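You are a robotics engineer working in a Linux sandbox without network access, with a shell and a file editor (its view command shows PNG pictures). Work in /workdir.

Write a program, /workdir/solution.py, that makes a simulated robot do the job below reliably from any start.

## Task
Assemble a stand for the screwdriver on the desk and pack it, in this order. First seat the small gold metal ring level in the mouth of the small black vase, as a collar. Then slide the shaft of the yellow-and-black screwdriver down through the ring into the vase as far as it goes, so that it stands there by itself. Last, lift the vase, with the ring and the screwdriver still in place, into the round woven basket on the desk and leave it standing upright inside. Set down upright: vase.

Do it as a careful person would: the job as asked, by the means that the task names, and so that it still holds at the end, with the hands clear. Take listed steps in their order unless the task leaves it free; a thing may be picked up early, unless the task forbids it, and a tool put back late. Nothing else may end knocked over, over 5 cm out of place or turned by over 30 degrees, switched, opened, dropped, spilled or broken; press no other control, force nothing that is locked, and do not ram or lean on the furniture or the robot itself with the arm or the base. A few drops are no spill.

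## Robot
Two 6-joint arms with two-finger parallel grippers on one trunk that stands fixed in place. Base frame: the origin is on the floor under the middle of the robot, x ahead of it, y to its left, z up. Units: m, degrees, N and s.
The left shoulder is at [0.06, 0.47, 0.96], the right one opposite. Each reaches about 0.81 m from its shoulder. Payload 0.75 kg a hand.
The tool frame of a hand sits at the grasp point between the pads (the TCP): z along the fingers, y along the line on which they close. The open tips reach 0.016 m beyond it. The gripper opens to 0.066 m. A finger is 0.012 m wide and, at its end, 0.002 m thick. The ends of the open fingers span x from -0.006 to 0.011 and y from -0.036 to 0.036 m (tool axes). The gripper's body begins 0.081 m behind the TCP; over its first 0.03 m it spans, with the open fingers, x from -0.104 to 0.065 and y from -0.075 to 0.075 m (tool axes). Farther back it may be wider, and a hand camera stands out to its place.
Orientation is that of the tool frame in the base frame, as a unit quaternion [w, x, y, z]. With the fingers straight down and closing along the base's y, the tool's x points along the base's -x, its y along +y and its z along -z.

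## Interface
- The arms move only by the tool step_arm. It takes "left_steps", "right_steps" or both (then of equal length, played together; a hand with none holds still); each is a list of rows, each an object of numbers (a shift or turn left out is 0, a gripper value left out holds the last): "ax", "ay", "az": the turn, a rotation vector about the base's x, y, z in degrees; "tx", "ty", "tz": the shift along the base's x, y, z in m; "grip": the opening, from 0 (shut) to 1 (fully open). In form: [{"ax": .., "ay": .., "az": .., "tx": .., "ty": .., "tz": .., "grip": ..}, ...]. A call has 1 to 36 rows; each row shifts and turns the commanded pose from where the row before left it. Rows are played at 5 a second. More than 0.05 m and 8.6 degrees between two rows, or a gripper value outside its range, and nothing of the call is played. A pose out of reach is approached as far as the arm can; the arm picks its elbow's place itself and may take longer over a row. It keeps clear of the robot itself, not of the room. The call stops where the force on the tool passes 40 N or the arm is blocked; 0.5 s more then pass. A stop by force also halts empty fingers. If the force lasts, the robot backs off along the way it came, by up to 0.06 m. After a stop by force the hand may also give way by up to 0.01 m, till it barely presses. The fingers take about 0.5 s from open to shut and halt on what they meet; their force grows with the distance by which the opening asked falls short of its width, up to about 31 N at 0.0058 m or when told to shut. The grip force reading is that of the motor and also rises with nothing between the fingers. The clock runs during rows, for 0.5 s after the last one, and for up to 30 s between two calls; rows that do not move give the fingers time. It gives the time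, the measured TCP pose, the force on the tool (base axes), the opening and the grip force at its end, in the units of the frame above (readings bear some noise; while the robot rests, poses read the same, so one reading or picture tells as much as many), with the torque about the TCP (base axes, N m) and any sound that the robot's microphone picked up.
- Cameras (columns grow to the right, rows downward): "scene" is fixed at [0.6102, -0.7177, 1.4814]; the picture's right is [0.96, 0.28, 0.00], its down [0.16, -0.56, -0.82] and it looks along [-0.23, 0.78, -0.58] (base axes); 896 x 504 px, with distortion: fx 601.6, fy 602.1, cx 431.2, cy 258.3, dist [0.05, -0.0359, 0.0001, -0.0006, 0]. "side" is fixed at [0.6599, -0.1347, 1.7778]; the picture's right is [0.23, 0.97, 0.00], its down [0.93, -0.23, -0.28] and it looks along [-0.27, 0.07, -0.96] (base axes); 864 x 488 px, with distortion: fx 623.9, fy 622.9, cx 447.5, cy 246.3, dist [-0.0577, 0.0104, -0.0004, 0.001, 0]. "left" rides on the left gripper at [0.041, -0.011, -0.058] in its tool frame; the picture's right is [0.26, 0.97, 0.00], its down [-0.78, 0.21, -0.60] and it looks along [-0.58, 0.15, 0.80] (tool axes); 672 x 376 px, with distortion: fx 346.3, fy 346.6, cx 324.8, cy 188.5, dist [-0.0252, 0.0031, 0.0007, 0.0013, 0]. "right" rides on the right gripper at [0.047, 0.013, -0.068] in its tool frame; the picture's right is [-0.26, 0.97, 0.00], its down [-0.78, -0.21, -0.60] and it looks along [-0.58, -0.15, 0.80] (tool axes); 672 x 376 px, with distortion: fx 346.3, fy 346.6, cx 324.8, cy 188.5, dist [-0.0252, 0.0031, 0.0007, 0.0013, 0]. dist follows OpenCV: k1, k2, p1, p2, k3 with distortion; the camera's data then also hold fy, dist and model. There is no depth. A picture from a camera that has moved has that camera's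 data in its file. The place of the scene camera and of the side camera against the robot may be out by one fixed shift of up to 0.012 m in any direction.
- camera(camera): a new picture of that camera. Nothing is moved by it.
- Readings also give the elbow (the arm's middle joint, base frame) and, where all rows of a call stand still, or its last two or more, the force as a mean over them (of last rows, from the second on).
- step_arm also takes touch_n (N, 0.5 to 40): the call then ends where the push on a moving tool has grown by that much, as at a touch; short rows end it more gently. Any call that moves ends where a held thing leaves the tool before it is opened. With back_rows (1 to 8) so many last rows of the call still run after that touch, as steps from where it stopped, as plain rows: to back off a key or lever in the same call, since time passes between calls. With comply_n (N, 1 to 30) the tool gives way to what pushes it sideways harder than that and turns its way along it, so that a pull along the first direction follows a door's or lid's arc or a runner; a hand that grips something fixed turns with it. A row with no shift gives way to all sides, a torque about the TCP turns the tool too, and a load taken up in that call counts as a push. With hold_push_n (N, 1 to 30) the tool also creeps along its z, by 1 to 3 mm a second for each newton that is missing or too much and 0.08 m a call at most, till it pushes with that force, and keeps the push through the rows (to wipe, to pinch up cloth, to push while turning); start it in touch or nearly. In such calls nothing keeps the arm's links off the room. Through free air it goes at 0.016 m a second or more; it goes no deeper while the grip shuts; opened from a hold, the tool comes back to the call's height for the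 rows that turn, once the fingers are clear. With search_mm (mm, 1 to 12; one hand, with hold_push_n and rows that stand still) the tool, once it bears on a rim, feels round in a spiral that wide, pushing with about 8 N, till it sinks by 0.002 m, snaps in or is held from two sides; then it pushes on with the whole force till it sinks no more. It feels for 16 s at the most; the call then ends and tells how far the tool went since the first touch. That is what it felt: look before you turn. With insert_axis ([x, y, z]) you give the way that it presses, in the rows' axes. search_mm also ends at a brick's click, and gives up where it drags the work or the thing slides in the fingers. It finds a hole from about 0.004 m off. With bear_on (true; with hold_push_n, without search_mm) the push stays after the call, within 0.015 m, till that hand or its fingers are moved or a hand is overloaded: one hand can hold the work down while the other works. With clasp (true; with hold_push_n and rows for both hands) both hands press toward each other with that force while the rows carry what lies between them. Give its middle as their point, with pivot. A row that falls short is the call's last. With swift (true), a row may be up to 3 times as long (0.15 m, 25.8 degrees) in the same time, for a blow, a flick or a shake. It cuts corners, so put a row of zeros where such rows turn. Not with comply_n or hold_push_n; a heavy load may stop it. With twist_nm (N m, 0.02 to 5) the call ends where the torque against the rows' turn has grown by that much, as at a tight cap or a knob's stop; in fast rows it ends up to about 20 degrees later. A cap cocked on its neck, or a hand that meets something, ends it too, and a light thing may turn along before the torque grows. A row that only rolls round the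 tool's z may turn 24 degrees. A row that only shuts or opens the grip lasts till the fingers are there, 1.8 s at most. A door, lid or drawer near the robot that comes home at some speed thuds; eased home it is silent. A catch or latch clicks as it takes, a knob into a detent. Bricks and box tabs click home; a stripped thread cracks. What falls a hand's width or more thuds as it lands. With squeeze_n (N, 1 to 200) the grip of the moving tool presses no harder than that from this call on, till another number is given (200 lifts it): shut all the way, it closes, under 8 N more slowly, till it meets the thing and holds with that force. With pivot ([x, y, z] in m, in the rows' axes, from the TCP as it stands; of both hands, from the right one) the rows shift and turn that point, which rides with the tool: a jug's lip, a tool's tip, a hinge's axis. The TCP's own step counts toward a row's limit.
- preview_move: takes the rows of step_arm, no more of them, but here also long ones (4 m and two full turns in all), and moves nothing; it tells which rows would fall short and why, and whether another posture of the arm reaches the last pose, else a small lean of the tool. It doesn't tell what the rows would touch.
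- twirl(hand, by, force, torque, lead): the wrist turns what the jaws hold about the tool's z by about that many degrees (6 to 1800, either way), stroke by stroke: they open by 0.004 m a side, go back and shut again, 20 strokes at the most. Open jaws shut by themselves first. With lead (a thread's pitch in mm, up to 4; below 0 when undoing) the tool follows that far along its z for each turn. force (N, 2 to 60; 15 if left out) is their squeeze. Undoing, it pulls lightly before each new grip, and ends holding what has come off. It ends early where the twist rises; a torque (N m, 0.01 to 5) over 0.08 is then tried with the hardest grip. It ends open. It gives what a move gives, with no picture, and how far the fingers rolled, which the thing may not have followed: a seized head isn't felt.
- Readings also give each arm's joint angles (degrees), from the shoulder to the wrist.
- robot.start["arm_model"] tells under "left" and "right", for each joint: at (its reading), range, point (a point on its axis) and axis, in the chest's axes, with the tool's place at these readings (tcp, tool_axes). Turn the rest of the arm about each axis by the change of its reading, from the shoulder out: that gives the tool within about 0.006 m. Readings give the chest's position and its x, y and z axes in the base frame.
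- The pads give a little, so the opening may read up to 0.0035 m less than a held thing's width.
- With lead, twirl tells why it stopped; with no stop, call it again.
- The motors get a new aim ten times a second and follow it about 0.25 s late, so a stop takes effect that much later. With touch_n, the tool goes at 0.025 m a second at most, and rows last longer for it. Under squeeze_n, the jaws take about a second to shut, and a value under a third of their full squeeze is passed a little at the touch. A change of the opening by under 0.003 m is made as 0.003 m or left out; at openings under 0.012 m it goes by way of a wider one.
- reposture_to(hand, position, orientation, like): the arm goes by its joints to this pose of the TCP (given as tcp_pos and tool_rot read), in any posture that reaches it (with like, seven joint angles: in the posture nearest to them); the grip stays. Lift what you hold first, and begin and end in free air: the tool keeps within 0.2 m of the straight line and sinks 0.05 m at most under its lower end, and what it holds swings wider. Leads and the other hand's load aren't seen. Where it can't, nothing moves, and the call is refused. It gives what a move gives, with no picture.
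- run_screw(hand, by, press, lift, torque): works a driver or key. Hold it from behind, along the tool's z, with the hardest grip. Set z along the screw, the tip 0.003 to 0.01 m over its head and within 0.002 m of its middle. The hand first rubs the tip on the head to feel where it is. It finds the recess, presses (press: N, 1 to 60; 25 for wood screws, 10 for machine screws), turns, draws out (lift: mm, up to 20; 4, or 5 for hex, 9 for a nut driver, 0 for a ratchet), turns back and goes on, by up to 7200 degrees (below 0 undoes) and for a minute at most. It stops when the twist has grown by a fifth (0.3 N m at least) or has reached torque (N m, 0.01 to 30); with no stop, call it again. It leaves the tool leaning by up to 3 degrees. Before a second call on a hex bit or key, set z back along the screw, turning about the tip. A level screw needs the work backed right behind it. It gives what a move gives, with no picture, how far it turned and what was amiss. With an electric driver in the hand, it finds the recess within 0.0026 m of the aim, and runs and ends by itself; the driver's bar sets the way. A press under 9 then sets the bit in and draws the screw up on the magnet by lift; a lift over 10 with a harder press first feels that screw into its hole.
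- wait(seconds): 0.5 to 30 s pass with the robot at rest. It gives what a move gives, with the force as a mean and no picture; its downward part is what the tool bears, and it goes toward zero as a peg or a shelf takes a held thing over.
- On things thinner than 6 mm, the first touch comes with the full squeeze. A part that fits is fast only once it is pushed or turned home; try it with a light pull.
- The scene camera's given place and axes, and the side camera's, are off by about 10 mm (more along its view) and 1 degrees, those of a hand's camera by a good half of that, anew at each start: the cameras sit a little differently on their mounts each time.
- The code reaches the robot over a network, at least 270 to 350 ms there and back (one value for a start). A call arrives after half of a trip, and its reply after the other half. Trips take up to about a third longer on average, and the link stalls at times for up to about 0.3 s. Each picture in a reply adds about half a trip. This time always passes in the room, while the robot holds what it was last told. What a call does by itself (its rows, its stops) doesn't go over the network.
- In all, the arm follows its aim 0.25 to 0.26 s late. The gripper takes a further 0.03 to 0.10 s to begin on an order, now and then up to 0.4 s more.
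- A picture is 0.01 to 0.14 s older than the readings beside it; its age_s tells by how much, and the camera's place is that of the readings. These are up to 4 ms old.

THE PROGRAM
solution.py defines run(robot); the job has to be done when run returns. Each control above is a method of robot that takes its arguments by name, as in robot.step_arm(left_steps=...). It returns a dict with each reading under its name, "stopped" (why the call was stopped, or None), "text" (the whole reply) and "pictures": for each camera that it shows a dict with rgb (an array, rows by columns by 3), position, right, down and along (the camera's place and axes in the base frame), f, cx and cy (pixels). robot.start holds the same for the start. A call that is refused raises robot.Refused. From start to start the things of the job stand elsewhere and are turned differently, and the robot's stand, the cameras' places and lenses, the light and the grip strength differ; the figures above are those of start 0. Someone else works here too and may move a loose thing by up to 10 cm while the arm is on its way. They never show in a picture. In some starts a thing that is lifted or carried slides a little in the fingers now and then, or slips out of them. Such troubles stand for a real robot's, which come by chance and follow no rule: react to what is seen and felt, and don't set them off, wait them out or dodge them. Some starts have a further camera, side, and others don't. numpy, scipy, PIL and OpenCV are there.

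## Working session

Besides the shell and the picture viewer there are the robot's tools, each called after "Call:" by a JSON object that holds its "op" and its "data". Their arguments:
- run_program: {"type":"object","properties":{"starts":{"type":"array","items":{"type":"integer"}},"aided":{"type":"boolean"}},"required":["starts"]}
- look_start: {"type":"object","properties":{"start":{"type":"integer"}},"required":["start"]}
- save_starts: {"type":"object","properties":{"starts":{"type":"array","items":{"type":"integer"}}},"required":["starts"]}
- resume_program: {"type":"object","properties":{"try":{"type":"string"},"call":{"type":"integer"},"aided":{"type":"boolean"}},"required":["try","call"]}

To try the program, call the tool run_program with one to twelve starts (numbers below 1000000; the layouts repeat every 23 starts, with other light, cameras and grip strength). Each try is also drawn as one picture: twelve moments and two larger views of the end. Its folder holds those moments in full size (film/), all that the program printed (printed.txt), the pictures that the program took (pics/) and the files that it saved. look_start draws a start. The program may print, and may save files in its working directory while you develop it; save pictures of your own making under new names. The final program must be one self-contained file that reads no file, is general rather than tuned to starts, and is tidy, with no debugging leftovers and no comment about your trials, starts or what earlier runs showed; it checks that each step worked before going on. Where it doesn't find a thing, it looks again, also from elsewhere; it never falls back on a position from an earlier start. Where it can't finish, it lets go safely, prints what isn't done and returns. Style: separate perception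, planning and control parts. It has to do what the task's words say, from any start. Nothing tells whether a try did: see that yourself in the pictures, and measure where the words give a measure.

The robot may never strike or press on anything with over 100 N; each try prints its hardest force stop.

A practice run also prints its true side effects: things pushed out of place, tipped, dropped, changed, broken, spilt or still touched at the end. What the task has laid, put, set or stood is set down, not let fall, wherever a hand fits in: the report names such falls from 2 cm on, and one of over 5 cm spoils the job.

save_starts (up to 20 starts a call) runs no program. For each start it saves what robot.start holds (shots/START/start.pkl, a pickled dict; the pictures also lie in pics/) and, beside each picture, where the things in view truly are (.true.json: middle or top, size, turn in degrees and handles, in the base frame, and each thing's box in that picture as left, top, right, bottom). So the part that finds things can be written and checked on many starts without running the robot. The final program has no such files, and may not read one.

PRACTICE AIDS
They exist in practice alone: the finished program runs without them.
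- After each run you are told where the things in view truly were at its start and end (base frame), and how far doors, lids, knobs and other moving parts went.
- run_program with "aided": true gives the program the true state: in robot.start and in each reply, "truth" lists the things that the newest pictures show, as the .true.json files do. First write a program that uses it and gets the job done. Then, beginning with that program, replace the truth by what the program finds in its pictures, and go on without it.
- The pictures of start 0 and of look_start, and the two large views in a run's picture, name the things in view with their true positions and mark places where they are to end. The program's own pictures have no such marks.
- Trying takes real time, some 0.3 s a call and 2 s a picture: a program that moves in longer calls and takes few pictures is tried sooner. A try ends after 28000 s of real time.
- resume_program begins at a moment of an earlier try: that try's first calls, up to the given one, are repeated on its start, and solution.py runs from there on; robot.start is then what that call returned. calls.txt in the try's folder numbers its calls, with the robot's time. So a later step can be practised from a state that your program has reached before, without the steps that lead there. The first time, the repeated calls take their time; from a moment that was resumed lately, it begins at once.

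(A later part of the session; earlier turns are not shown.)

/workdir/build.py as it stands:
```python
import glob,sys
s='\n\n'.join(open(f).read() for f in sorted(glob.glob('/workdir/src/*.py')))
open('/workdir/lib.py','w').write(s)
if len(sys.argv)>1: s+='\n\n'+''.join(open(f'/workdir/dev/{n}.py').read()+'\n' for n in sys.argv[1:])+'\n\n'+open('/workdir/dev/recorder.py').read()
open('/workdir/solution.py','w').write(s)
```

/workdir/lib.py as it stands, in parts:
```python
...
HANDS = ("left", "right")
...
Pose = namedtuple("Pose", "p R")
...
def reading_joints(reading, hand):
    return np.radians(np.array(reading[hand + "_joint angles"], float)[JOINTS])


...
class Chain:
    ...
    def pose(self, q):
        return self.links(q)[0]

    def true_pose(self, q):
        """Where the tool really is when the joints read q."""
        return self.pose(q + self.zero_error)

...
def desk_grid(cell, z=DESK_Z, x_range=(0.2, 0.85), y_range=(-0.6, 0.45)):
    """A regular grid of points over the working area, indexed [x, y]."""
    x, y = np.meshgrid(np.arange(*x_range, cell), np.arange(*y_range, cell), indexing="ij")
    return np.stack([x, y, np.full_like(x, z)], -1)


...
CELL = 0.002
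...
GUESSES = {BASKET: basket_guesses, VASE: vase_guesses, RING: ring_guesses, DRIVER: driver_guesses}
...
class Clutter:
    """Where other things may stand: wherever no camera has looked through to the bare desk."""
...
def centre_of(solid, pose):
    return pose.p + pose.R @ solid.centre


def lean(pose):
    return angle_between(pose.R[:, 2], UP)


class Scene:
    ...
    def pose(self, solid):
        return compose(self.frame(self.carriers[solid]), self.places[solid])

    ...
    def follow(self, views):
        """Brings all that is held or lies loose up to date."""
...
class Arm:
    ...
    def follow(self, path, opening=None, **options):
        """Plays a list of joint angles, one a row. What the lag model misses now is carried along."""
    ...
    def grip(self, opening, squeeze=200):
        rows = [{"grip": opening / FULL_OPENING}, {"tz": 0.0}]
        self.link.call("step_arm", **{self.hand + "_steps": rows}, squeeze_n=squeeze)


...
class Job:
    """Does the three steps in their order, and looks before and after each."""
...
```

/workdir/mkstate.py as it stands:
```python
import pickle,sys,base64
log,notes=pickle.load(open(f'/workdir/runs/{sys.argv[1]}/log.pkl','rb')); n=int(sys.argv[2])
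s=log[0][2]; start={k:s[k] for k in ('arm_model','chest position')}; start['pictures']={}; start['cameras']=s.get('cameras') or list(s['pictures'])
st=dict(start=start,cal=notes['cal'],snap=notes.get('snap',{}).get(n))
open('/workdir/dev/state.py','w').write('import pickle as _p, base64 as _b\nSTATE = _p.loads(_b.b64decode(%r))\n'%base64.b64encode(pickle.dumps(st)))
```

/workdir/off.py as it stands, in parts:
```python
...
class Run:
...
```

Call:
{"op": "run_program", "data": {"starts": [6,1,0], "aided": true}}

```text
start 6: the program ran to its end; ended at 311 s after 225 calls; force stops 0; side effects: none; picture: runs/019_start6/film.png
truly, at the start (base frame, m): throwing ring middle [0.4, 0.01, 0.805], turned 0.0 degrees; clay vase middle [0.37, 0.13, 0.855], turned 0.0 degrees; cross screwdriver middle [0.53, -0.07, 0.815], turned 0.0 degrees; coiled basket middle [0.443, -0.19, 0.835], turned -8.0 degrees; clay hen middle [0.38, 0.29, 0.848], turned -90.0 degrees; display turntable switch middle [0.486, 0.11, 0.846], turned to -0.0 degrees (shut 0.0, open 36.0); voice fader middle [0.402, -0.32, 0.85], slid to 0.0 (shut 0.0, open 0.064); keys fader middle [0.402, -0.376, 0.85], slid to 0.0 (shut 0.0, open 0.064); voice bass knob middle [0.51, -0.32, 0.85], turned to 130.0 degrees (shut 0.0, open 260.0); display turntable plate middle [0.61, 0.18, 0.841], turned to 0.0 degrees (shut 0.0, open 360.0); display turntable middle [0.59, 0.18, 0.817], turned -90.0 degrees; voice treble knob middle [0.562, -0.32, 0.85], turned to 130.0 degrees (shut 0.0, open 260.0); tape fader middle [0.402, -0.432, 0.85], slid to 0.0 (shut 0.0, open 0.064)
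truly, at the end (base frame, m): throwing ring middle [0.443, -0.19, 0.915], turned -33.0 degrees; clay vase middle [0.444, -0.19, 0.86], turned -27.0 degrees; cross screwdriver middle [0.441, -0.191, 0.916], turned 130.0 degrees; coiled basket middle [0.443, -0.19, 0.835], turned -8.0 degrees; voice fader middle [0.402, -0.32, 0.85], slid to 0.0 (shut 0.0, open 0.064); keys fader middle [0.402, -0.376, 0.85], slid to 0.0 (shut 0.0, open 0.064); clay hen middle [0.38, 0.29, 0.848], turned -90.0 degrees; tape fader middle [0.402, -0.432, 0.85], slid to 0.0 (shut 0.0, open 0.064); main fader middle [0.402, -0.488, 0.85], slid to 0.0 (shut 0.0, open 0.064); voice bass knob middle [0.51, -0.32, 0.85], turned to 130.0 degrees (shut 0.0, open 260.0); keys bass knob middle [0.51, -0.376, 0.85], turned to 130.0 degrees (shut 0.0, open 260.0); display turntable switch middle [0.486, 0.11, 0.846], turned to -0.0 degrees (shut 0.0, open 36.0); tape bass knob middle [0.51, -0.432, 0.85], turned to 130.0 degrees (shut 0.0, open 260.0); record button middle [0.41, -0.545, 0.844], slid to -0.0 (shut 0.0, open 0.003)
truly, parts that move: display turntable switch turns from 0 (shut) to 36 (open) degrees: -0 at the start, -0 to -0 on the way, -0 at the end; voice fader slides from 0 (shut) to 64 (open) mm: 0 at the start, 0 to 0 on the way, 0 at the end; keys fader slides from 0 (shut) to 64 (open) mm: 0 at the start, 0 to 0 on the way, 0 at the end; voice bass knob turns from 0 (shut) to 260 (open) degrees: 130 at the start, 130 to 130 on the way, 130 at the end; display turntable plate turns from 0 (shut) to 360 (open) degrees: 0 at the start, 0 to 0 on the way, 0 at the end; voice treble knob turns from 0 (shut) to 260 (open) degrees: 130 at the start, 130 to 130 on the way, 130 at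 the end; tape fader slides from 0 (shut) to 64 (open) mm: 0 at the start, 0 to 0 on the way, 0 at the end; main fader slides from 0 (shut) to 64 (open) mm: 0 at the start, 0 to 0 on the way, 0 at the end
122 Setback: the screwdriver is no longer where it was.
225 Done: the vase stands in the basket, with the ring and the screwdriver in place.
2:get_ 42:take-r 65:seat-l 95:leve 111:take-s 123:find 128:take-s 150:stan-r 184:take-v 206:pack-r 220:chec

start 1: the program ran to its end; ended at 763 s after 459 calls; force stops 2, the hardest at 40 N; side effects: clay vase tipped; rana ring on the floor; screwdriver on the floor; picture: runs/019_start1/film.png
truly, at the start (base frame, m): throwing ring middle [0.4, 0.06, 0.805], turned 0.0 degrees; clay vase middle [0.37, 0.18, 0.855], turned 0.0 degrees; cross screwdriver middle [0.53, -0.02, 0.815], turned 0.0 degrees; coiled basket middle [0.364, -0.137, 0.835], turned -92.0 degrees; display turntable switch middle [0.486, 0.16, 0.846], turned to -0.0 degrees (shut 0.0, open 36.0); clay hen middle [0.38, 0.34, 0.848], turned -90.0 degrees; voice fader middle [0.402, -0.27, 0.85], slid to 0.0 (shut 0.0, open 0.064); keys fader middle [0.402, -0.326, 0.85], slid to 0.0 (shut 0.0, open 0.064); display turntable plate middle [0.61, 0.23, 0.841], turned to 0.0 degrees (shut 0.0, open 360.0); display turntable middle [0.59, 0.23, 0.817], turned -90.0 degrees; voice bass knob middle [0.51, -0.27, 0.85], turned to 130.0 degrees (shut 0.0, open 260.0); voice treble knob middle [0.562, -0.27, 0.85], turned to 130.0 degrees (shut 0.0, open 260.0); tape fader middle [0.402, -0.382, 0.85], slid to 0.0 (shut 0.0, open 0.064); keys bass knob middle [0.51, -0.326, 0.85], turned to 130.0 degrees (shut 0.0, open 260.0)
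truly, at the end (base frame, m): clay vase middle [0.325, 0.108, 0.83], turned -81.0 degrees; coiled basket middle [0.364, -0.167, 0.835], turned -108.0 degrees; voice fader middle [0.402, -0.27, 0.85], slid to 0.0 (shut 0.0, open 0.064); keys fader middle [0.402, -0.326, 0.85], slid to 0.0 (shut 0.0, open 0.064); tape fader middle [0.402, -0.382, 0.85], slid to 0.0 (shut 0.0, open 0.064); clay hen middle [0.38, 0.34, 0.848], turned -90.0 degrees; main fader middle [0.402, -0.438, 0.85], slid to 0.0 (shut 0.0, open 0.064); voice bass knob middle [0.51, -0.27, 0.85], turned to 130.0 degrees (shut 0.0, open 260.0); keys bass knob middle [0.51, -0.326, 0.85], turned to 130.0 degrees (shut 0.0, open 260.0); record button middle [0.41, -0.495, 0.844], slid to -0.0 (shut 0.0, open 0.003); display turntable switch middle [0.486, 0.16, 0.846], turned to -0.0 degrees (shut 0.0, open 36.0); tape bass knob middle [0.51, -0.382, 0.85], turned to 130.0 degrees (shut 0.0, open 260.0); sound mixer middle [0.51, -0.38, 0.946], turned -90.0 degrees; voice treble knob middle [0.562, -0.27, 0.85], turned to 130.0 degrees (shut 0.0, open 260.0); main bass knob middle [0.51, -0.438, 0.85], turned to 130.0 degrees (shut 0.0, open 260.0)
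truly, parts that move: display turntable switch turns from 0 (shut) to 36 (open) degrees: -0 at the start, -0 to -0 on the way, -0 at the end; voice fader slides from 0 (shut) to 64 (open) mm: 0 at the start, 0 to 0 on the way, 0 at the end; keys fader slides from 0 (shut) to 64 (open) mm: 0 at the start, 0 to 0 on the way, 0 at the end; display turntable plate turns from 0 (shut) to 360 (open) degrees: 0 at the start, 0 to 0 on the way, 0 at the end; voice bass knob turns from 0 (shut) to 260 (open) degrees: 130 at the start, 130 to 130 on the way, 130 at the end; voice treble knob turns from 0 (shut) to 260 (open) degrees: 130 at the start, 130 to 130 on the way, 130 at the end; tape fader slides from 0 (shut) to 64 (open) mm: 0 at the start, 0 to 0 on the way, 0 at the end; keys bass knob turns from 0 (shut) to 260 (open) degrees: 130 at the start, 130 to 130 on the way, 130 at the end
185 Setback: the right arm was stopped: stopped in row 7 (right hand): the force on the tool passed its limit at 40 N (the readings are from after the stop); the commanded pose is now the measured one.
187 Setback: the right arm was stopped: stopped in row 3 (right hand): the force on the tool passed its limit at 40 N (the readings are from after the stop); the commanded pose is now the measured one.
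192 Setback: the basket is no longer where it was.
197 Setback: the screwdriver is not seen in the vase.
229 Setback: the vase is no longer where it was.
269 Setback: the screwdriver is not seen in the vase.
307 Setback: the screwdriver cannot be found.
345 Setback: the screwdriver cannot be found.
383 Setback: the screwdriver cannot be found.
421 Setback: the screwdriver cannot be found.
459 Setback: the screwdriver cannot be found.
459 Not done: standing the screwdriver in the vase.
459 Not done: standing the vase in the basket.
2:get_ 42:take-r 68:seat-l 97:leve 109:take-s 136:stan-r 166:take-v 185:pack-r 187:pack-r 193:find 197:find 201:put_-r 224:take-v 230:find 269:find 307:find 345:find 383:find 421:find

start 0: the program ran to its end; ended at 272 s after 195 calls; force stops 0; side effects: none; picture: runs/019_start0/film.png
truly, at the start (base frame, m): throwing ring middle [0.45, -0.04, 0.805], turned 0.0 degrees; clay vase middle [0.42, 0.08, 0.855], turned 0.0 degrees; cross screwdriver middle [0.58, -0.12, 0.815], turned 0.0 degrees; coiled basket middle [0.506, -0.237, 0.835], turned -6.0 degrees; voice fader middle [0.452, -0.37, 0.85], slid to 0.0 (shut 0.0, open 0.064); clay hen middle [0.43, 0.24, 0.848], turned -90.0 degrees; display turntable switch middle [0.536, 0.06, 0.846], turned to -0.0 degrees (shut 0.0, open 36.0); keys fader middle [0.452, -0.426, 0.85], slid to 0.0 (shut 0.0, open 0.064); voice bass knob middle [0.56, -0.37, 0.85], turned to 130.0 degrees (shut 0.0, open 260.0); tape fader middle [0.452, -0.482, 0.85], slid to 0.0 (shut 0.0, open 0.064); keys bass knob middle [0.56, -0.426, 0.85], turned to 130.0 degrees (shut 0.0, open 260.0); voice treble knob middle [0.612, -0.37, 0.85], turned to 130.0 degrees (shut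 0.0, open 260.0)
truly, at the end (base frame, m): throwing ring middle [0.508, -0.238, 0.913], turned -29.0 degrees; clay vase middle [0.508, -0.238, 0.86], turned -29.0 degrees; cross screwdriver middle [0.503, -0.24, 0.914], turned 171.0 degrees; coiled basket middle [0.506, -0.237, 0.835], turned -6.0 degrees; voice fader middle [0.452, -0.37, 0.85], slid to 0.0 (shut 0.0, open 0.064); clay hen middle [0.43, 0.24, 0.848], turned -90.0 degrees; keys fader middle [0.452, -0.426, 0.85], slid to 0.0 (shut 0.0, open 0.064); tape fader middle [0.452, -0.482, 0.85], slid to 0.0 (shut 0.0, open 0.064)
truly, parts that move: voice fader slides from 0 (shut) to 64 (open) mm: 0 at the start, 0 to 0 on the way, 0 at the end; display turntable switch turns from 0 (shut) to 36 (open) degrees: -0 at the start, -0 to -0 on the way, -0 at the end; keys fader slides from 0 (shut) to 64 (open) mm: 0 at the start, 0 to 0 on the way, 0 at the end; voice bass knob turns from 0 (shut) to 260 (open) degrees: 130 at the start, 130 to 130 on the way, 130 at the end; tape fader slides from 0 (shut) to 64 (open) mm: 0 at the start, 0 to 0 on the way, 0 at the end; keys bass knob turns from 0 (shut) to 260 (open) degrees: 130 at the start, 130 to 130 on the way, 130 at the end; voice treble knob turns from 0 (shut) to 260 (open) degrees: 130 at the start, 130 to 130 on the way, 130 at the end; display turntable plate turns from 0 (shut) to 360 (open) degrees: 0 at the start, 0 to 0 on the way, 0 at the end
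195 Done: the vase stands in the basket, with the ring and the screwdriver in place.
2:get_ 42:take-r 65:seat-l 88:leve 100:take-s 123:stan-r 154:take-v 176:pack-r 190:chec
```

View /workdir/runs/019_start1/film.png

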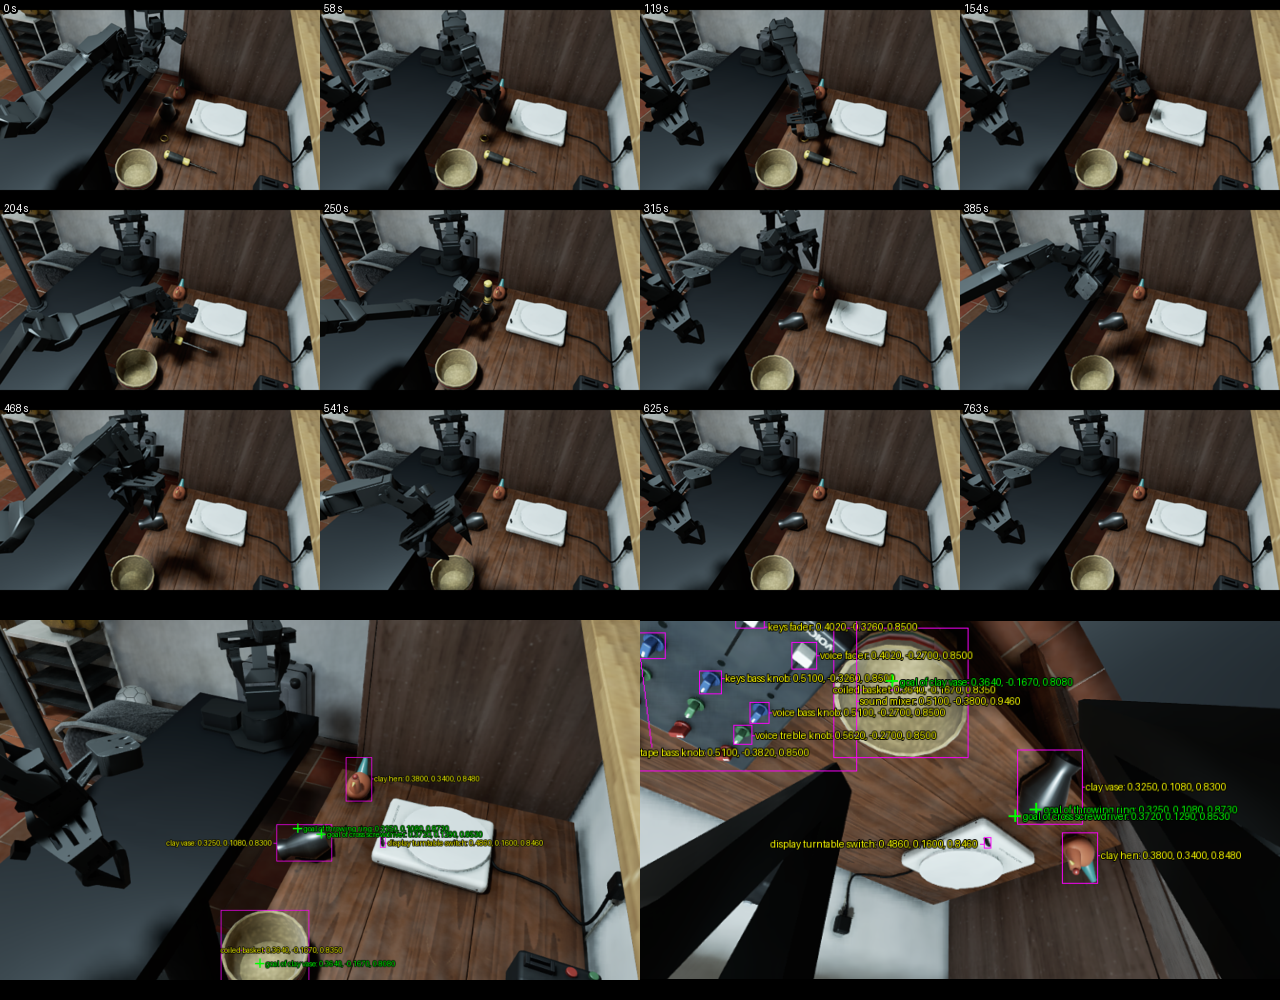

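```bash
cd /workdir && cat > tl.py <<'EOF'
from off import *
r=Run(sys.argv[1]); a,b=int(sys.argv[2]),int(sys.argv[3]); h=sys.argv[4]; names=sys.argv[5:]; T={}
for i,(n,k,x) in enumerate(r.log):
    for t in x.get('truth') or []: T[t['name']]=t
    if not a<=i<=b: continue
    if n=='camera':
        if r.log[min(i+1,len(r.log)-1)][0]!='camera': print(i,'  look',[(nm,t['centre'],t['tilt']) for nm in names for q,t in T.items() if q.endswith(nm)])
    else:
        q=reading_joints(x,h); p=r.chains[h].true_pose(q)
        print(i,n[:6],len(k.get(h+'_steps',[])),'t%.0f'%x['time_s'],p.p.round(3),np.degrees(q).round().astype(int),'w%.4f'%x[h+'_gripper_width'],'F',np.round(x[h+'_ft_force']).astype(int),(x['stopped'] or '')[:60],x.get('sound') or '')
EOF
python3 tl.py 019_start1 165 200 right vase driver basket
```

```text
166   look [('vase', [0.369, 0.18, 0.855], 0), ('driver', [0.367, 0.178, 0.912], 88), ('basket', [0.364, -0.137, 0.835], 0)]
167 step_a 23 t250 [0.333 0.103 0.94 ] [64 30 90 -7  1  8] w0.0660 F [0 4 7]  
171   look [('vase', [0.369, 0.18, 0.855], 0), ('driver', [0.367, 0.178, 0.912], 88), ('basket', [0.364, -0.137, 0.835], 0)]
172 step_a 5 t254 [0.351 0.137 0.921] [64 38 79 -6  3  7] w0.0660 F [ -6 -19   2]  
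176   look [('vase', [0.369, 0.18, 0.855], 0), ('driver', [0.367, 0.178, 0.912], 88), ('basket', [0.364, -0.137, 0.835], 0)]
177 step_a 3 t258 [0.36  0.163 0.905] [64 45 70 -7  6  8] w0.0660 F [ -8 -21   2]  
181   look [('vase', [0.369, 0.18, 0.855], 0), ('driver', [0.367, 0.178, 0.912], 88), ('basket', [0.364, -0.137, 0.835], 0)]
182 step_a 3 t261 [0.372 0.182 0.896] [64 50 61 -9  9 11] w0.0660 F [ -9 -23   2]  
183 step_a 2 t263 [0.371 0.183 0.896] [64 50 61 -9  9 11] w0.0431 F [ -8 -23   4]  
184 step_a 7 t266 [0.369 0.18  0.918] [65 49 57 -8 19 11] w0.0431 F [ 3 10  1] stopped in row 7 (right hand): the force on the tool passed  
185 repost 0 t267 [0.37  0.18  0.917] [65 49 57 -9 19 11] w0.0431 F [ -5 -15  -3]  
186 step_a 24 t268 [0.369 0.163 0.899] [64 47 63 -7 16  9] w0.0431 F [ -9 -24  -2] stopped in row 3 (right hand): the force on the tool passed  
187 repost 0 t269 [0.37  0.163 0.897] [64 47 63 -8 16 10] w0.0431 F [ 2  3 -1]  
188 step_a 24 t275 [ 0.366 -0.139  0.988] [ 46  -5 131  -6  -5   6] w0.0429 F [12 11 -8]  
192   look [('vase', [0.371, -0.132, 0.945], 22), ('driver', [0.355, -0.151, 0.996], 108), ('basket', [0.364, -0.167, 0.835], 0)]
193 step_a 2 t278 [ 0.366 -0.139  0.988] [ 46  -5 131  -7  -5   8] w0.0429 F [  1  -1 -11]  
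```

```bash
cd /workdir && python3 tl.py 019_start1 3 164 right | grep -v look | awk '{ if ($0!=last) print; last=$0}' | cut -c1-100 | sed -n '2,10p;44,75p'; echo; python3 tl.py 019_start6 184 219 right | grep -v look| cut -c1-100; echo;  python3 tl.py 019_start0 154 189 right | grep -v look| cut -c1-100; python3 - <<'EOF'
from off import *
r=Run('019_start1')
for i in (184,186): print(r.log[i][2]['text'][:900]); print(np.array([[row.get(k,0) for k in('tx','ty','tz','ax','ay','az')] for row in r.log[i][1]['right_steps']])[:7])
EOF
```

```text
4 step_a 13 t8 [ 0.215 -0.256  1.126] [ 55 -28 106   0  86 -10] w0.0660 F [ 6  9 10]  
5 step_a 17 t12 [ 0.4   -0.015  1.032] [ 55  22  71  -7  57 101] w0.0660 F [-12 -15  -4]  
7 step_a 6 t15 [ 0.443 -0.015  1.034] [42 33 52 26 72 88] w0.0660 F [-20 -16  -8]  
9 step_a 6 t18 [ 0.453 -0.053  1.042] [37 19 80 39 48 96] w0.0660 F [17 13  3]  
11 step_a 31 t25 [ 0.431 -0.124  1.052] [ 46  40  31  -9 114 -38] w0.0660 F [3 2 4]  
13 step_a 9 t28 [ 0.449 -0.214  1.026] [ 39   8  90 -14  64 -82] w0.0660 F [14 12  4]  
15 step_a 9 t31 [ 0.487 -0.033  1.052] [  57   40   42  -39   79 -107] w0.0660 F [-15 -25  -9]  
17 step_a 9 t34 [ 0.38  -0.119  1.053] [ 66  29  67 -51 101 -45] w0.0660 F [11 20  1]  
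19 step_a 5 t37 [ 0.389 -0.133  1.05 ] [ 66  21  82 -57  88 -20] w0.0660 F [ 6 16  0]  
98 step_a 0 t164 [ 0.215 -0.26   1.126] [ 54 -29 106   0  86 -11] w0.0660 F [0 0 1]  
103 step_a 0 t168 [ 0.215 -0.26   1.126] [ 54 -29 106   0  86 -11] w0.0660 F [0 0 0]  
104 step_a 0 t171 [ 0.215 -0.26   1.126] [ 54 -29 106   0  86 -11] w0.0660 F [0 0 1]  
105 step_a 0 t173 [ 0.215 -0.26   1.126] [ 54 -29 106   0  86 -11] w0.0660 F [1 0 0]  
110 step_a 0 t180 [ 0.215 -0.26   1.126] [ 54 -29 106   0  86 -11] w0.0660 F [ 0  0 -1]  
111 step_a 13 t183 [ 0.451 -0.02   0.939] [ 53  46  43 -12  81  54] w0.0451 F [-13 -16  -2]  
116 step_a 5 t188 [ 0.468 -0.023  0.883] [ 51  50  46 -12  74  54] w0.0451 F [4 6 6]  
121 step_a 3 t192 [ 0.48  -0.022  0.853] [ 50  53  46 -12  70  54] w0.0451 F [-18 -21   1]  
126 step_a 3 t195 [ 0.49  -0.018  0.819] [ 50  58  43 -12  68  54] w0.0451 F [-19 -21   4]  
127 step_a 2 t197 [ 0.49  -0.018  0.819] [ 50  58  43 -13  68  54] w0.0449 F [-7 -5  5]  
128 step_a 2 t198 [ 0.49  -0.018  0.82 ] [ 50  58  42 -13  68  53] w0.0442 F [-4 -1  5]  
129 step_a 2 t199 [ 0.49  -0.018  0.819] [ 50  58  43 -13  68  53] w0.0440 F [15 22  9]  
130 step_a 2 t200 [ 0.49 -0.02  0.82] [ 50  58  43 -13  68  54] w0.0460 F [-4 -2  5]  
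131 step_a 2 t202 [ 0.489 -0.022  0.82 ] [ 50  58  43 -13  69  54] w0.0301 F [-10  -9   6]  
132 step_a 9 t204 [ 0.453 -0.026  0.94 ] [ 53  46  44 -12  81  54] w0.0301 F [ 6  8 -6]  
137 step_a 36 t215 [0.405 0.13  1.088] [ 68  42  41 -39  50 -89] w0.0301 F [ -4 -12  -2]  
138 step_a 11 t218 [0.366 0.179 1.091] [  72   45   39  -46   42 -129] w0.0301 F [ -4 -12   0]  
143 step_a 2 t222 [0.366 0.177 1.071] [  72   44   44  -49   40 -125] w0.0301 F [10 33  3]  
144 step_a 2 t224 [0.367 0.176 1.074] [  72   44   44  -49   40 -125] w0.0301 F [ 5 23 -1]  
149 step_a 3 t227 [0.369 0.179 1.038] [  72   45   49  -54   36 -118] w0.0301 F [0 4 5]  
150 step_a 2 t229 [0.367 0.178 1.035] [  72   45   49  -54   37 -117] w0.0301 F [3 8 0]  
155 step_a 5 t233 [0.365 0.177 0.975] [  72   47   57  -69   32 -100] w0.0301 F [0 3 4]  
160 step_a 8 t238 [0.367 0.178 0.956] [ 72  48  59 -77  31 -91] w0.0301 F [-1 -2  6]  
161 step_a 2 t239 [0.367 0.178 0.957] [ 72  48  59 -77  31 -91] w0.0603 F [2 5 1]  
162 step_a 6 t242 [0.319 0.135 0.983] [ 76  35  79 -87  34 -78] w0.0603 F [ 7 20 -4]  

185 step_a 25 t268 [0.336 0.053 0.943] [ 63  23 102  -2  -5   4] w0.0659 F [0 4 7]  
190 step_a 5 t272 [0.354 0.087 0.92 ] [63 31 92 -4 -4  5] w0.0659 F [ -8 -16   1]  
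195 step_a 3 t275 [0.365 0.111 0.905] [63 37 85 -6 -2  6] w0.0659 F [ -7 -18   2]  
200 step_a 3 t279 [0.377 0.131 0.894] [63 42 78 -6  0  7] w0.0659 F [ -8 -20   3]  
201 step_a 2 t281 [0.377 0.131 0.894] [63 42 78 -5  0  6] w0.0429 F [ -7 -16   4]  
202 step_a 7 t283 [0.375 0.131 0.971] [63 36 73 -3 12  5] w0.0429 F [ -2   0 -13]  
207 step_a 25 t291 [ 0.447 -0.194  0.989] [ 36  -1 125  -4  -4   5] w0.0429 F [13 11 -5]  
212 step_a 7 t295 [ 0.446 -0.193  0.923] [ 36   9 130  -3 -20   4] w0.0429 F [2 0 5]  
217 step_a 2 t298 [ 0.447 -0.192  0.912] [ 36  11 131  -2 -22   3] w0.0429 F [2 1 6]  
218 step_a 6 t300 [ 0.447 -0.191  0.9  ] [ 36  13 131  -3 -25   4] w0.0429 F [2 1 6]  
219 step_a 2 t303 [ 0.447 -0.191  0.9  ] [ 36  13 131  -3 -24   4] w0.0659 F [-2 -2 -2]  

155 step_a 23 t229 [0.375 0.004 0.943] [ 57  19 108  -1  -9   0] w0.0659 F [1 3 6]  
160 step_a 5 t233 [0.397 0.037 0.919] [57 28 98  1 -9 -2] w0.0659 F [ -8 -14   2]  
165 step_a 3 t237 [0.409 0.059 0.907] [57 33 92 -4 -7  3] w0.0659 F [-10 -15   2]  
170 step_a 3 t240 [0.422 0.076 0.895] [57 38 86  1 -6 -1] w0.0659 F [ -9 -16   2]  
171 step_a 2 t242 [0.423 0.076 0.895] [57 38 85  3 -5 -4] w0.0442 F [ -8 -15   2]  
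172 step_a 7 t245 [0.422 0.076 0.976] [57 31 80  4  8 -5] w0.0435 F [ -1   0 -13]  
177 step_a 25 t253 [ 0.505 -0.245  0.987] [ 27   3 120   0  -4  -1] w0.0432 F [14  7 -8]  
182 step_a 7 t257 [ 0.506 -0.245  0.924] [ 27  12 126   0 -22   0] w0.0432 F [2 3 4]  
187 step_a 2 t260 [ 0.506 -0.245  0.911] [ 27  14 126   0 -24  -1] w0.0432 F [3 2 5]  
188 step_a 6 t262 [ 0.506 -0.243  0.9  ] [ 27  16 126   0 -27  -1] w0.0432 F [4 1 5]  
189 step_a 2 t264 [ 0.505 -0.243  0.899] [ 27  16 127   1 -27  -2] w0.0659 F [ 3 -1  3]  
time_s: 265.6
left_tcp_pos: [0.1732, 0.2548, 1.1192]
left_tool_rot: [0.085, 0.451, 0.886, -0.061]
left_ft_force: [-0.3, -1.5, 2.9]
left_torque: [0.24, 0.13, 0.04]
left_gripper_width: 0.0656
left_grasp_force: 0.1
left_joint angles: [62.2, -28.6, 0.0, 106.6, 0.1, 90.2, 8.1]
left_elbow: [0.017, 0.551, 1.252]
right_tcp_pos: [0.3753, 0.1751, 0.9164]
right_tool_rot: [0.395, -0.444, 0.768, 0.241]
right_ft_force: [3.4, 10.1, 1.1]
right_torque: [-0.4, 0.23, -0.06]
right_gripper_width: 0.0431
right_grasp_force: 32.1
right_joint angles: [64.7, 49.0, 0.0, 56.7, -8.2, 19.4, 10.9]
right_elbow: [0.173, -0.23, 1.1119]
right joints allow a turn about the tool's z of: [160.0, -180.0]
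chest position: [-0.0001, 0.0002, 0.9599]
chest axes: [[1.0, 0.0, 0.0], [0.0, 1.0, 0.0], [0.0, 0.0, 1.0]]
stops so far: 1, the hardest at 40 N
stopped in row 7 (right hand): the force on the tool passed its limit at 40 N (the
[[-0.0004  0.0016  0.0449  2.578  -1.1749 -0.0648]
 [-0.0015 -0.0005  0.0179  0.0247  0.095  -0.2744]
 [-0.0009 -0.0008  0.0179  0.0225  0.0917 -0.3357]
 [-0.0009 -0.0008  0.0179  0.0197  0.0881 -0.3469]
 [-0.0009 -0.0008  0.0179  0.0167  0.0838 -0.3577]
 [-0.0005 -0.0004  0.009   0.0072  0.0401 -0.1829]
 [ 0.      0.      0.      0.      0.      0.    ]]
time_s: 268.1
left_tcp_pos: [0.1732, 0.2548, 1.1191]
left_tool_rot: [0.085, 0.451, 0.886, -0.061]
left_ft_force: [-0.3, -1.3, 3.1]
left_torque: [0.17, 0.08, -0.02]
left_gripper_width: 0.0656
left_grasp_force: 0.1
left_joint angles: [62.2, -28.7, 0.0, 106.6, 0.1, 90.2, 8.1]
left_elbow: [0.017, 0.551, 1.252]
right_tcp_pos: [0.3745, 0.1576, 0.8969]
right_tool_rot: [0.384, -0.447, 0.773, 0.235]
right_ft_force: [-9.4, -24.4, -2.3]
right_torque: [0.45, -0.1, 0.02]
right_gripper_width: 0.0431
right_grasp_force: 33.1
right_joint angles: [63.9, 47.1, 0.0, 63.3, -6.9, 16.2, 9.4]
right_elbow: [0.1749, -0.2361, 1.1199]
right joints allow a turn about the tool's z of: [160.0, -180.0]
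chest position: [-0.0001, 0.0002, 0.9599]
chest axes: [[1.0, 0.0, 0.0], [0.0, 1.0, 0.0], [0.0, 0.0, 1.0]]
stops so far: 2, the hardest at 40 N
stopped in row 3 (right hand): the force on the tool passed its limit at 40 N
[[ 0.0014 -0.0089  0.0161  1.0795 -0.6562 -0.1237]
 [-0.0001 -0.0149  0.0017  0.0514 -0.1999 -0.0918]
 [-0.0002 -0.0148  0.0017  0.0813 -0.1406 -0.19  ]
 [-0.0002 -0.0148  0.0018  0.0826 -0.1346 -0.2454]
 [-0.0002 -0.0148  0.0018  0.084  -0.129  -0.2969]
 [-0.0002 -0.0148  0.0018  0.0854 -0.1238 -0.3461]
 [-0.0002 -0.0147  0.0019  0.0869 -0.1189 -0.3939]]
```

```bash
cd /workdir && python3 - <<'EOF'
from off import *
for n,I in (('019_start1',range(182,189)),('019_start6',range(200,203))):
    r=Run(n); print([ (i,r.log[i][2]['time_s']) for i in I])
r=Run('019_start1'); print(r.log[184][2]['text'][880:])
EOF
cat > dev/common.py <<'EOF'
def resume(rec):
    rec.start["pictures"] = dict.fromkeys(rec.start["cameras"])
    job = Job(rec); rec.start["pictures"] = {}
    cal, scene = job.calibration, job.scene; cal.values = STATE["cal"]
    for h in HANDS: cal.chains[h].zero_error = cal.values[cal.slots[h]][6:].copy()
    named = {s.name: s for s in GUESSES} | job.arms | {None: None}
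    for n, c, p in STATE["snap"] or []:
        scene.carriers[named[n]], scene.places[named[n]] = named[c], Pose(*p); scene.lost.discard(named[n]); scene.portraits[named[n]] = {}
        if c: scene.handled.add(named[n])
    scene.clutter = Clutter.__new__(Clutter); scene.clutter.corner = desk_grid(CELL)[0, 0, :2]; scene.clutter.gaps = np.ones((2, 2))
    return job
def tr(rec, name):
    t = [v for k, v in rec.T.items() if k.endswith(name)][0]; return f"{name} {t['centre']} tilt {t['tilt']}"
def est(job, s):
    p = job.scene.pose(s); return f"{s.name[:5]} {centre_of(s, p).round(4)} {np.degrees(lean(p)):.0f}"
EOF
cat > dev/lift.py <<'EOF'
def main(rec):
    def go(rows, **k):
        x = rec.step_arm(right_steps=rows, **k)
        print(x["time_s"], x["right_tcp_pos"], x["right_joint angles"], x["right_ft_force"], x["right_torque"], (x["stopped"] or "")[:70])
    for i in range(9): go([{"tz": 0.015}])
    go([{"tz": -0.015}] * 4)
    go([{"tz": 0.015}] * 4)
    go([{"tz": -0.015}] * 4)
    go([{"tz": 0.03}] * 2)
    go([{"ty": -0.005}] * 8)
    go([{"ty": 0.005}] * 8)
    go([{"ty": -0.01}] * 4)
    go([{"ty": 0.01}] * 4)
    go([{"ty": -0.02}] * 2)
EOF
python3 build.py lift
```

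```text
[(182, 261.4), (183, 263.4), (184, 265.6), (185, 266.6), (186, 268.1), (187, 269.1), (188, 274.8)]
[(200, 278.7), (201, 280.6), (202, 282.9)]
s limit at 40 N (the readings are from after the stop); the commanded pose is now the measured one
```

Call:
{"op": "resume_program", "data": {"try": "019_start1", "call": 183}}

```text
start 1: the program ran to its end; ended at 289 s after 18 calls; force stops 2, the hardest at 52 N; side effects: clay vase is still touched; picture: runs/020_start1/film.png
truly, at the start (base frame, m): throwing ring middle [0.4, 0.06, 0.805], turned 0.0 degrees; clay vase middle [0.37, 0.18, 0.855], turned 0.0 degrees; cross screwdriver middle [0.53, -0.02, 0.815], turned 0.0 degrees; coiled basket middle [0.364, -0.137, 0.835], turned -92.0 degrees; display turntable switch middle [0.486, 0.16, 0.846], turned to -0.0 degrees (shut 0.0, open 36.0); clay hen middle [0.38, 0.34, 0.848], turned -90.0 degrees; voice fader middle [0.402, -0.27, 0.85], slid to 0.0 (shut 0.0, open 0.064); keys fader middle [0.402, -0.326, 0.85], slid to 0.0 (shut 0.0, open 0.064); display turntable plate middle [0.61, 0.23, 0.841], turned to 0.0 degrees (shut 0.0, open 360.0); display turntable middle [0.59, 0.23, 0.817], turned -90.0 degrees; voice bass knob middle [0.51, -0.27, 0.85], turned to 130.0 degrees (shut 0.0, open 260.0); voice treble knob middle [0.562, -0.27, 0.85], turned to 130.0 degrees (shut 0.0, open 260.0); tape fader middle [0.402, -0.382, 0.85], slid to 0.0 (shut 0.0, open 0.064); keys bass knob middle [0.51, -0.326, 0.85], turned to 130.0 degrees (shut 0.0, open 260.0)
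truly, at the end (base frame, m): throwing ring middle [0.372, 0.195, 0.937], turned 24.0 degrees; clay vase middle [0.369, 0.189, 0.882], turned -1.0 degrees; cross screwdriver middle [0.37, 0.192, 0.939], turned -119.0 degrees; coiled basket middle [0.364, -0.137, 0.835], turned -92.0 degrees; display turntable switch middle [0.486, 0.16, 0.846], turned to -0.0 degrees (shut 0.0, open 36.0); clay hen middle [0.38, 0.34, 0.848], turned -90.0 degrees; display turntable middle [0.59, 0.23, 0.817], turned -90.0 degrees; display turntable plate middle [0.61, 0.23, 0.841], turned to 0.0 degrees (shut 0.0, open 360.0)
truly, parts that move: display turntable switch turns from 0 (shut) to 36 (open) degrees: -0 at the start, -0 to -0 on the way, -0 at the end; voice fader slides from 0 (shut) to 64 (open) mm: 0 at the start, 0 to 0 on the way, 0 at the end; keys fader slides from 0 (shut) to 64 (open) mm: 0 at the start, 0 to 0 on the way, 0 at the end; display turntable plate turns from 0 (shut) to 360 (open) degrees: 0 at the start, 0 to 0 on the way, 0 at the end; voice bass knob turns from 0 (shut) to 260 (open) degrees: 130 at the start, 130 to 130 on the way, 130 at the end; voice treble knob turns from 0 (shut) to 260 (open) degrees: 130 at the start, 130 to 130 on the way, 130 at the end; tape fader slides from 0 (shut) to 64 (open) mm: 0 at the start, 0 to 0 on the way, 0 at the end; keys bass knob turns from 0 (shut) to 260 (open) degrees: 130 at the start, 130 to 130 on the way, 130 at the end
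264.5 [0.3788, 0.1765, 0.8944] [64.2, 50.5, 0.0, 60.4, -8.1, 10.1, 10.2] [-1.5, -1.7, -3.4] [0.61, -0.25, 0.05] 
265.5 [0.3781, 0.1755, 0.895] [64.2, 50.5, 0.0, 59.5, -6.7, 12.6, 8.6] [-0.6, 0.2, -8.1] [0.54, -0.29, 0.03] 
266.5 [0.3778, 0.1743, 0.896] [64.2, 50.4, 0.0, 58.5, -5.6, 15.1, 7.3] [-2.1, -3.2, -12.1] [0.38, -0.21, 0.06] 
267.5 [0.3783, 0.1751, 0.908] [64.1, 49.8, 0.0, 57.2, -5.0, 17.4, 6.8] [-0.4, 0.4, -12.4] [0.36, -0.23, -0.01] 
268.6 [0.3786, 0.1755, 0.9238] [64.1, 48.7, 0.0, 56.2, -4.5, 19.4, 6.2] [-0.8, -0.1, -12.2] [0.36, -0.21, 0.05] 
269.6 [0.3792, 0.1768, 0.9372] [64.1, 48.3, 0.0, 54.3, -4.1, 21.7, 5.7] [-0.2, -0.8, -12.4] [0.29, -0.24, 0.05] 
270.6 [0.3806, 0.1789, 0.9527] [64.1, 48.1, 0.0, 51.6, -3.7, 24.7, 5.3] [-0.2, 1.0, -12.3] [0.34, -0.24, 0.01] 
271.6 [0.3804, 0.1794, 0.9664] [64.1, 47.6, 0.0, 50.0, -3.1, 26.8, 4.7] [0.7, 1.0, -13.4] [0.32, -0.23, 0.04] 
272.7 [0.3813, 0.1806, 0.9817] [64.1, 47.5, 0.0, 47.1, -3.0, 29.7, 4.5] [-0.7, 0.2, -12.2] [0.31, -0.23, -0.01] 
274.4 [0.3795, 0.1777, 0.9457] [64.1, 47.5, 0.0, 55.2, -3.9, 20.0, 5.5] [9.0, 21.1, -1.2] [-0.45, 0.16, -0.01] 
276.1 [0.3803, 0.1789, 0.9836] [64.1, 46.8, 0.0, 48.3, -2.7, 29.1, 4.2] [0.0, 0.0, -12.2] [0.32, -0.25, -0.01] 
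277.8 [0.3793, 0.1764, 0.9506] [64.0, 46.7, 0.0, 55.7, -3.1, 19.8, 4.7] [7.6, 16.0, 0.0] [-0.38, 0.24, -0.04] 
279.0 [0.381, 0.1777, 0.9829] [64.0, 46.6, 0.0, 48.7, -2.7, 28.8, 4.2] [0.0, -0.1, -12.1] [0.31, -0.22, 0.0] 
281.5 [0.3786, 0.1413, 0.9929] [62.4, 37.3, 0.0, 64.1, 0.8, 22.4, 0.2] [13.1, 27.2, -4.0] [-0.43, 0.15, 0.0] 
283.9 [0.3809, 0.1778, 1.0182] [64.0, 44.4, 0.0, 47.7, -2.5, 29.3, 3.9] [-13.7, -29.1, -8.1] [0.44, -0.11, 0.02] 
285.4 [0.381, 0.1624, 0.9675] [63.3, 44.1, 0.0, 55.5, -1.5, 26.3, 2.7] [-8.9, -20.6, -5.9] [0.34, -0.11, -0.01] stopped in row 4 (right hand): the force on the tool passed its limit 
287.1 [0.3809, 0.2037, 0.9723] [65.1, 57.1, 0.0, 30.0, -3.4, 38.4, 5.0] [-13.9, -34.7, -7.5] [0.44, -0.08, 0.05] 
288.4 [0.3785, 0.1919, 0.9229] [64.8, 55.8, 0.0, 39.8, -3.1, 33.9, 4.8] [-11.6, -26.7, -3.4] [0.31, -0.1, 0.04] stopped in row 2 (right hand): the force on the tool passed its limit
```

```bash
cd /workdir
cat > dev/lift.py <<'EOF'
def main(rec):
    job = resume(rec); arm = job.arms["right"]
    def go(tag, goal, n, **k):
        q = arm.joints; t0 = job.link.reading["time_s"]
        try: arm.follow([q + (np.radians(goal) - q) * (i + 1) / n for i in range(n)], **k); s = ""
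        except Setback as e: s = "STOP " + str(e)[39:48] + str(e)[95:112]
        x = job.link.reading; print(tag, n, "%.1fs" % (x["time_s"] - t0), np.degrees(arm.joints).round()[1:3], np.round(np.linalg.norm(x["right_ft_force"])), s)
    far, near = [64, 38, 42, -3, 35, 4], [64, 26, 66, -3, 25, 4]
    go("up", [64, 38, 60, -8, 20, 10], 12)
    for load in ("vase", "empty"):
        for n in (32, 16, 8, 4):
            go(load + " out", far, 32); go(load + " in", near, n)
        for k in (dict(touch_n=40), dict(comply_n=30), dict(swift=True)):
            go(load + " out", far, 32); go(load + " in " + str(k), near, 8, **k)
        if load == "vase":
            go("back", [64, 38, 60, -8, 20, 10], 32); go("down", [64, 50.3, 61, -9, 9, 11], 16); arm.grip(.066); go("away", [64, 30, 90, -7, 1, 8], 20)
            go("aside", [45, 26, 66, -3, 25, 4], 20); far[0] = near[0] = 45
EOF
python3 mkstate.py 019_start1 183; python3 build.py state common lift
```

```text
(no output)
```

Call:
{"op": "resume_program", "data": {"try": "019_start1", "call": 183}}

```text
start 1: the program ran to its end; ended at 449 s after 38 calls; force stops 2, the hardest at 40 N; side effects: none; picture: runs/021_start1/film.png
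truly, at the start (base frame, m): throwing ring middle [0.4, 0.06, 0.805], turned 0.0 degrees; clay vase middle [0.37, 0.18, 0.855], turned 0.0 degrees; cross screwdriver middle [0.53, -0.02, 0.815], turned 0.0 degrees; coiled basket middle [0.364, -0.137, 0.835], turned -92.0 degrees; display turntable switch middle [0.486, 0.16, 0.846], turned to -0.0 degrees (shut 0.0, open 36.0); clay hen middle [0.38, 0.34, 0.848], turned -90.0 degrees; voice fader middle [0.402, -0.27, 0.85], slid to 0.0 (shut 0.0, open 0.064); keys fader middle [0.402, -0.326, 0.85], slid to 0.0 (shut 0.0, open 0.064); display turntable plate middle [0.61, 0.23, 0.841], turned to 0.0 degrees (shut 0.0, open 360.0); display turntable middle [0.59, 0.23, 0.817], turned -90.0 degrees; voice bass knob middle [0.51, -0.27, 0.85], turned to 130.0 degrees (shut 0.0, open 260.0); voice treble knob middle [0.562, -0.27, 0.85], turned to 130.0 degrees (shut 0.0, open 260.0); tape fader middle [0.402, -0.382, 0.85], slid to 0.0 (shut 0.0, open 0.064); keys bass knob middle [0.51, -0.326, 0.85], turned to 130.0 degrees (shut 0.0, open 260.0)
truly, at the end (base frame, m): throwing ring middle [0.37, 0.179, 0.911], turned 25.0 degrees; clay vase middle [0.37, 0.179, 0.855], turned 0.0 degrees; cross screwdriver middle [0.368, 0.176, 0.912], turned -83.0 degrees; coiled basket middle [0.364, -0.137, 0.835], turned -92.0 degrees; display turntable switch middle [0.486, 0.16, 0.846], turned to -0.0 degrees (shut 0.0, open 36.0); film button middle [0.802, -0.09, 0.962], slid to -0.0 (shut 0.0, open 0.003); video camera middle [0.79, -0.098, 0.884], turned 0.0 degrees; video camera power button middle [0.83, -0.085, 0.962], slid to -0.0 (shut 0.0, open 0.003); shutter button middle [0.83, -0.11, 0.962], slid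 to -0.0 (shut 0.0, open 0.003); display turntable plate middle [0.61, 0.23, 0.841], turned to 0.0 degrees (shut 0.0, open 360.0); clay hen middle [0.38, 0.34, 0.848], turned -90.0 degrees; display turntable middle [0.59, 0.23, 0.817], turned -90.0 degrees; voice bass knob middle [0.51, -0.27, 0.85], turned to 130.0 degrees (shut 0.0, open 260.0); voice treble knob middle [0.562, -0.27, 0.85], turned to 130.0 degrees (shut 0.0, open 260.0); voice gain knob middle [0.614, -0.27, 0.85], turned to 0.0 degrees (shut 0.0, open 260.0); voice fader middle [0.402, -0.27, 0.85], slid to 0.0 (shut 0.0, open 0.064)
truly, parts that move: display turntable switch turns from 0 (shut) to 36 (open) degrees: -0 at the start, -0 to -0 on the way, -0 at the end; voice fader slides from 0 (shut) to 64 (open) mm: 0 at the start, 0 to 0 on the way, 0 at the end; keys fader slides from 0 (shut) to 64 (open) mm: 0 at the start, 0 to 0 on the way, 0 at the end; display turntable plate turns from 0 (shut) to 360 (open) degrees: 0 at the start, 0 to 0 on the way, 0 at the end; voice bass knob turns from 0 (shut) to 260 (open) degrees: 130 at the start, 130 to 130 on the way, 130 at the end; voice treble knob turns from 0 (shut) to 260 (open) degrees: 130 at the start, 130 to 130 on the way, 130 at the end; tape fader slides from 0 (shut) to 64 (open) mm: 0 at the start, 0 to 0 on the way, 0 at the end; keys bass knob turns from 0 (shut) to 260 (open) degrees: 130 at the start, 130 to 130 on the way, 130 at the end
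up 12 3.5s [39. 60.] 14.0 
vase out 32 7.4s [38. 42.] 12.0 
vase in 32 7.4s [26. 66.] 25.0 
vase out 32 7.5s [38. 43.] 34.0 
vase in 16 4.2s [27. 65.] 29.0 
vase out 32 7.4s [38. 42.] 36.0 
vase in 8 2.7s [26. 66.] 20.0 
vase out 32 7.5s [38. 41.] 36.0 
vase in 4 2.4s [36. 49.] 3.0 STOP ow 3 (rigt at 40 N (the re
vase out 32 7.5s [39. 42.] 10.0 
vase in {'touch_n': 40} 8 4.0s [26. 66.] 30.0 
vase out 32 7.5s [38. 41.] 37.0 
vase in {'comply_n': 30} 8 2.5s [37. 47.] 19.0 STOP ow 3 (rigt at 40 N (the re
vase out 32 7.4s [38. 42.] 16.0 
vase in {'swift': True} 8 2.7s [26. 67.] 29.0 
back 32 7.4s [38. 61.] 22.0 
down 16 4.2s [50. 62.] 5.0 
away 20 5.0s [30. 90.] 20.0 
aside 20 5.0s [26. 67.] 9.0 
empty out 32 7.5s [38. 42.] 32.0 
empty in 32 7.4s [26. 66.] 26.0 
empty out 32 7.5s [38. 43.] 32.0 
empty in 16 4.2s [26. 66.] 26.0 
empty out 32 7.5s [38. 42.] 33.0 
empty in 8 2.6s [25. 67.] 26.0 
empty out 32 7.5s [39. 41.] 32.0 
empty in 4 1.9s [25. 66.] 27.0 
empty out 32 7.4s [39. 41.] 32.0 
empty in {'touch_n': 40} 8 4.1s [26. 66.] 27.0 
empty out 32 7.5s [38. 42.] 32.0 
empty in {'comply_n': 30} 8 2.6s [26. 66.] 26.0 
empty out 32 7.4s [38. 43.] 29.0 
empty in {'swift': True} 8 2.6s [26. 65.] 27.0
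```

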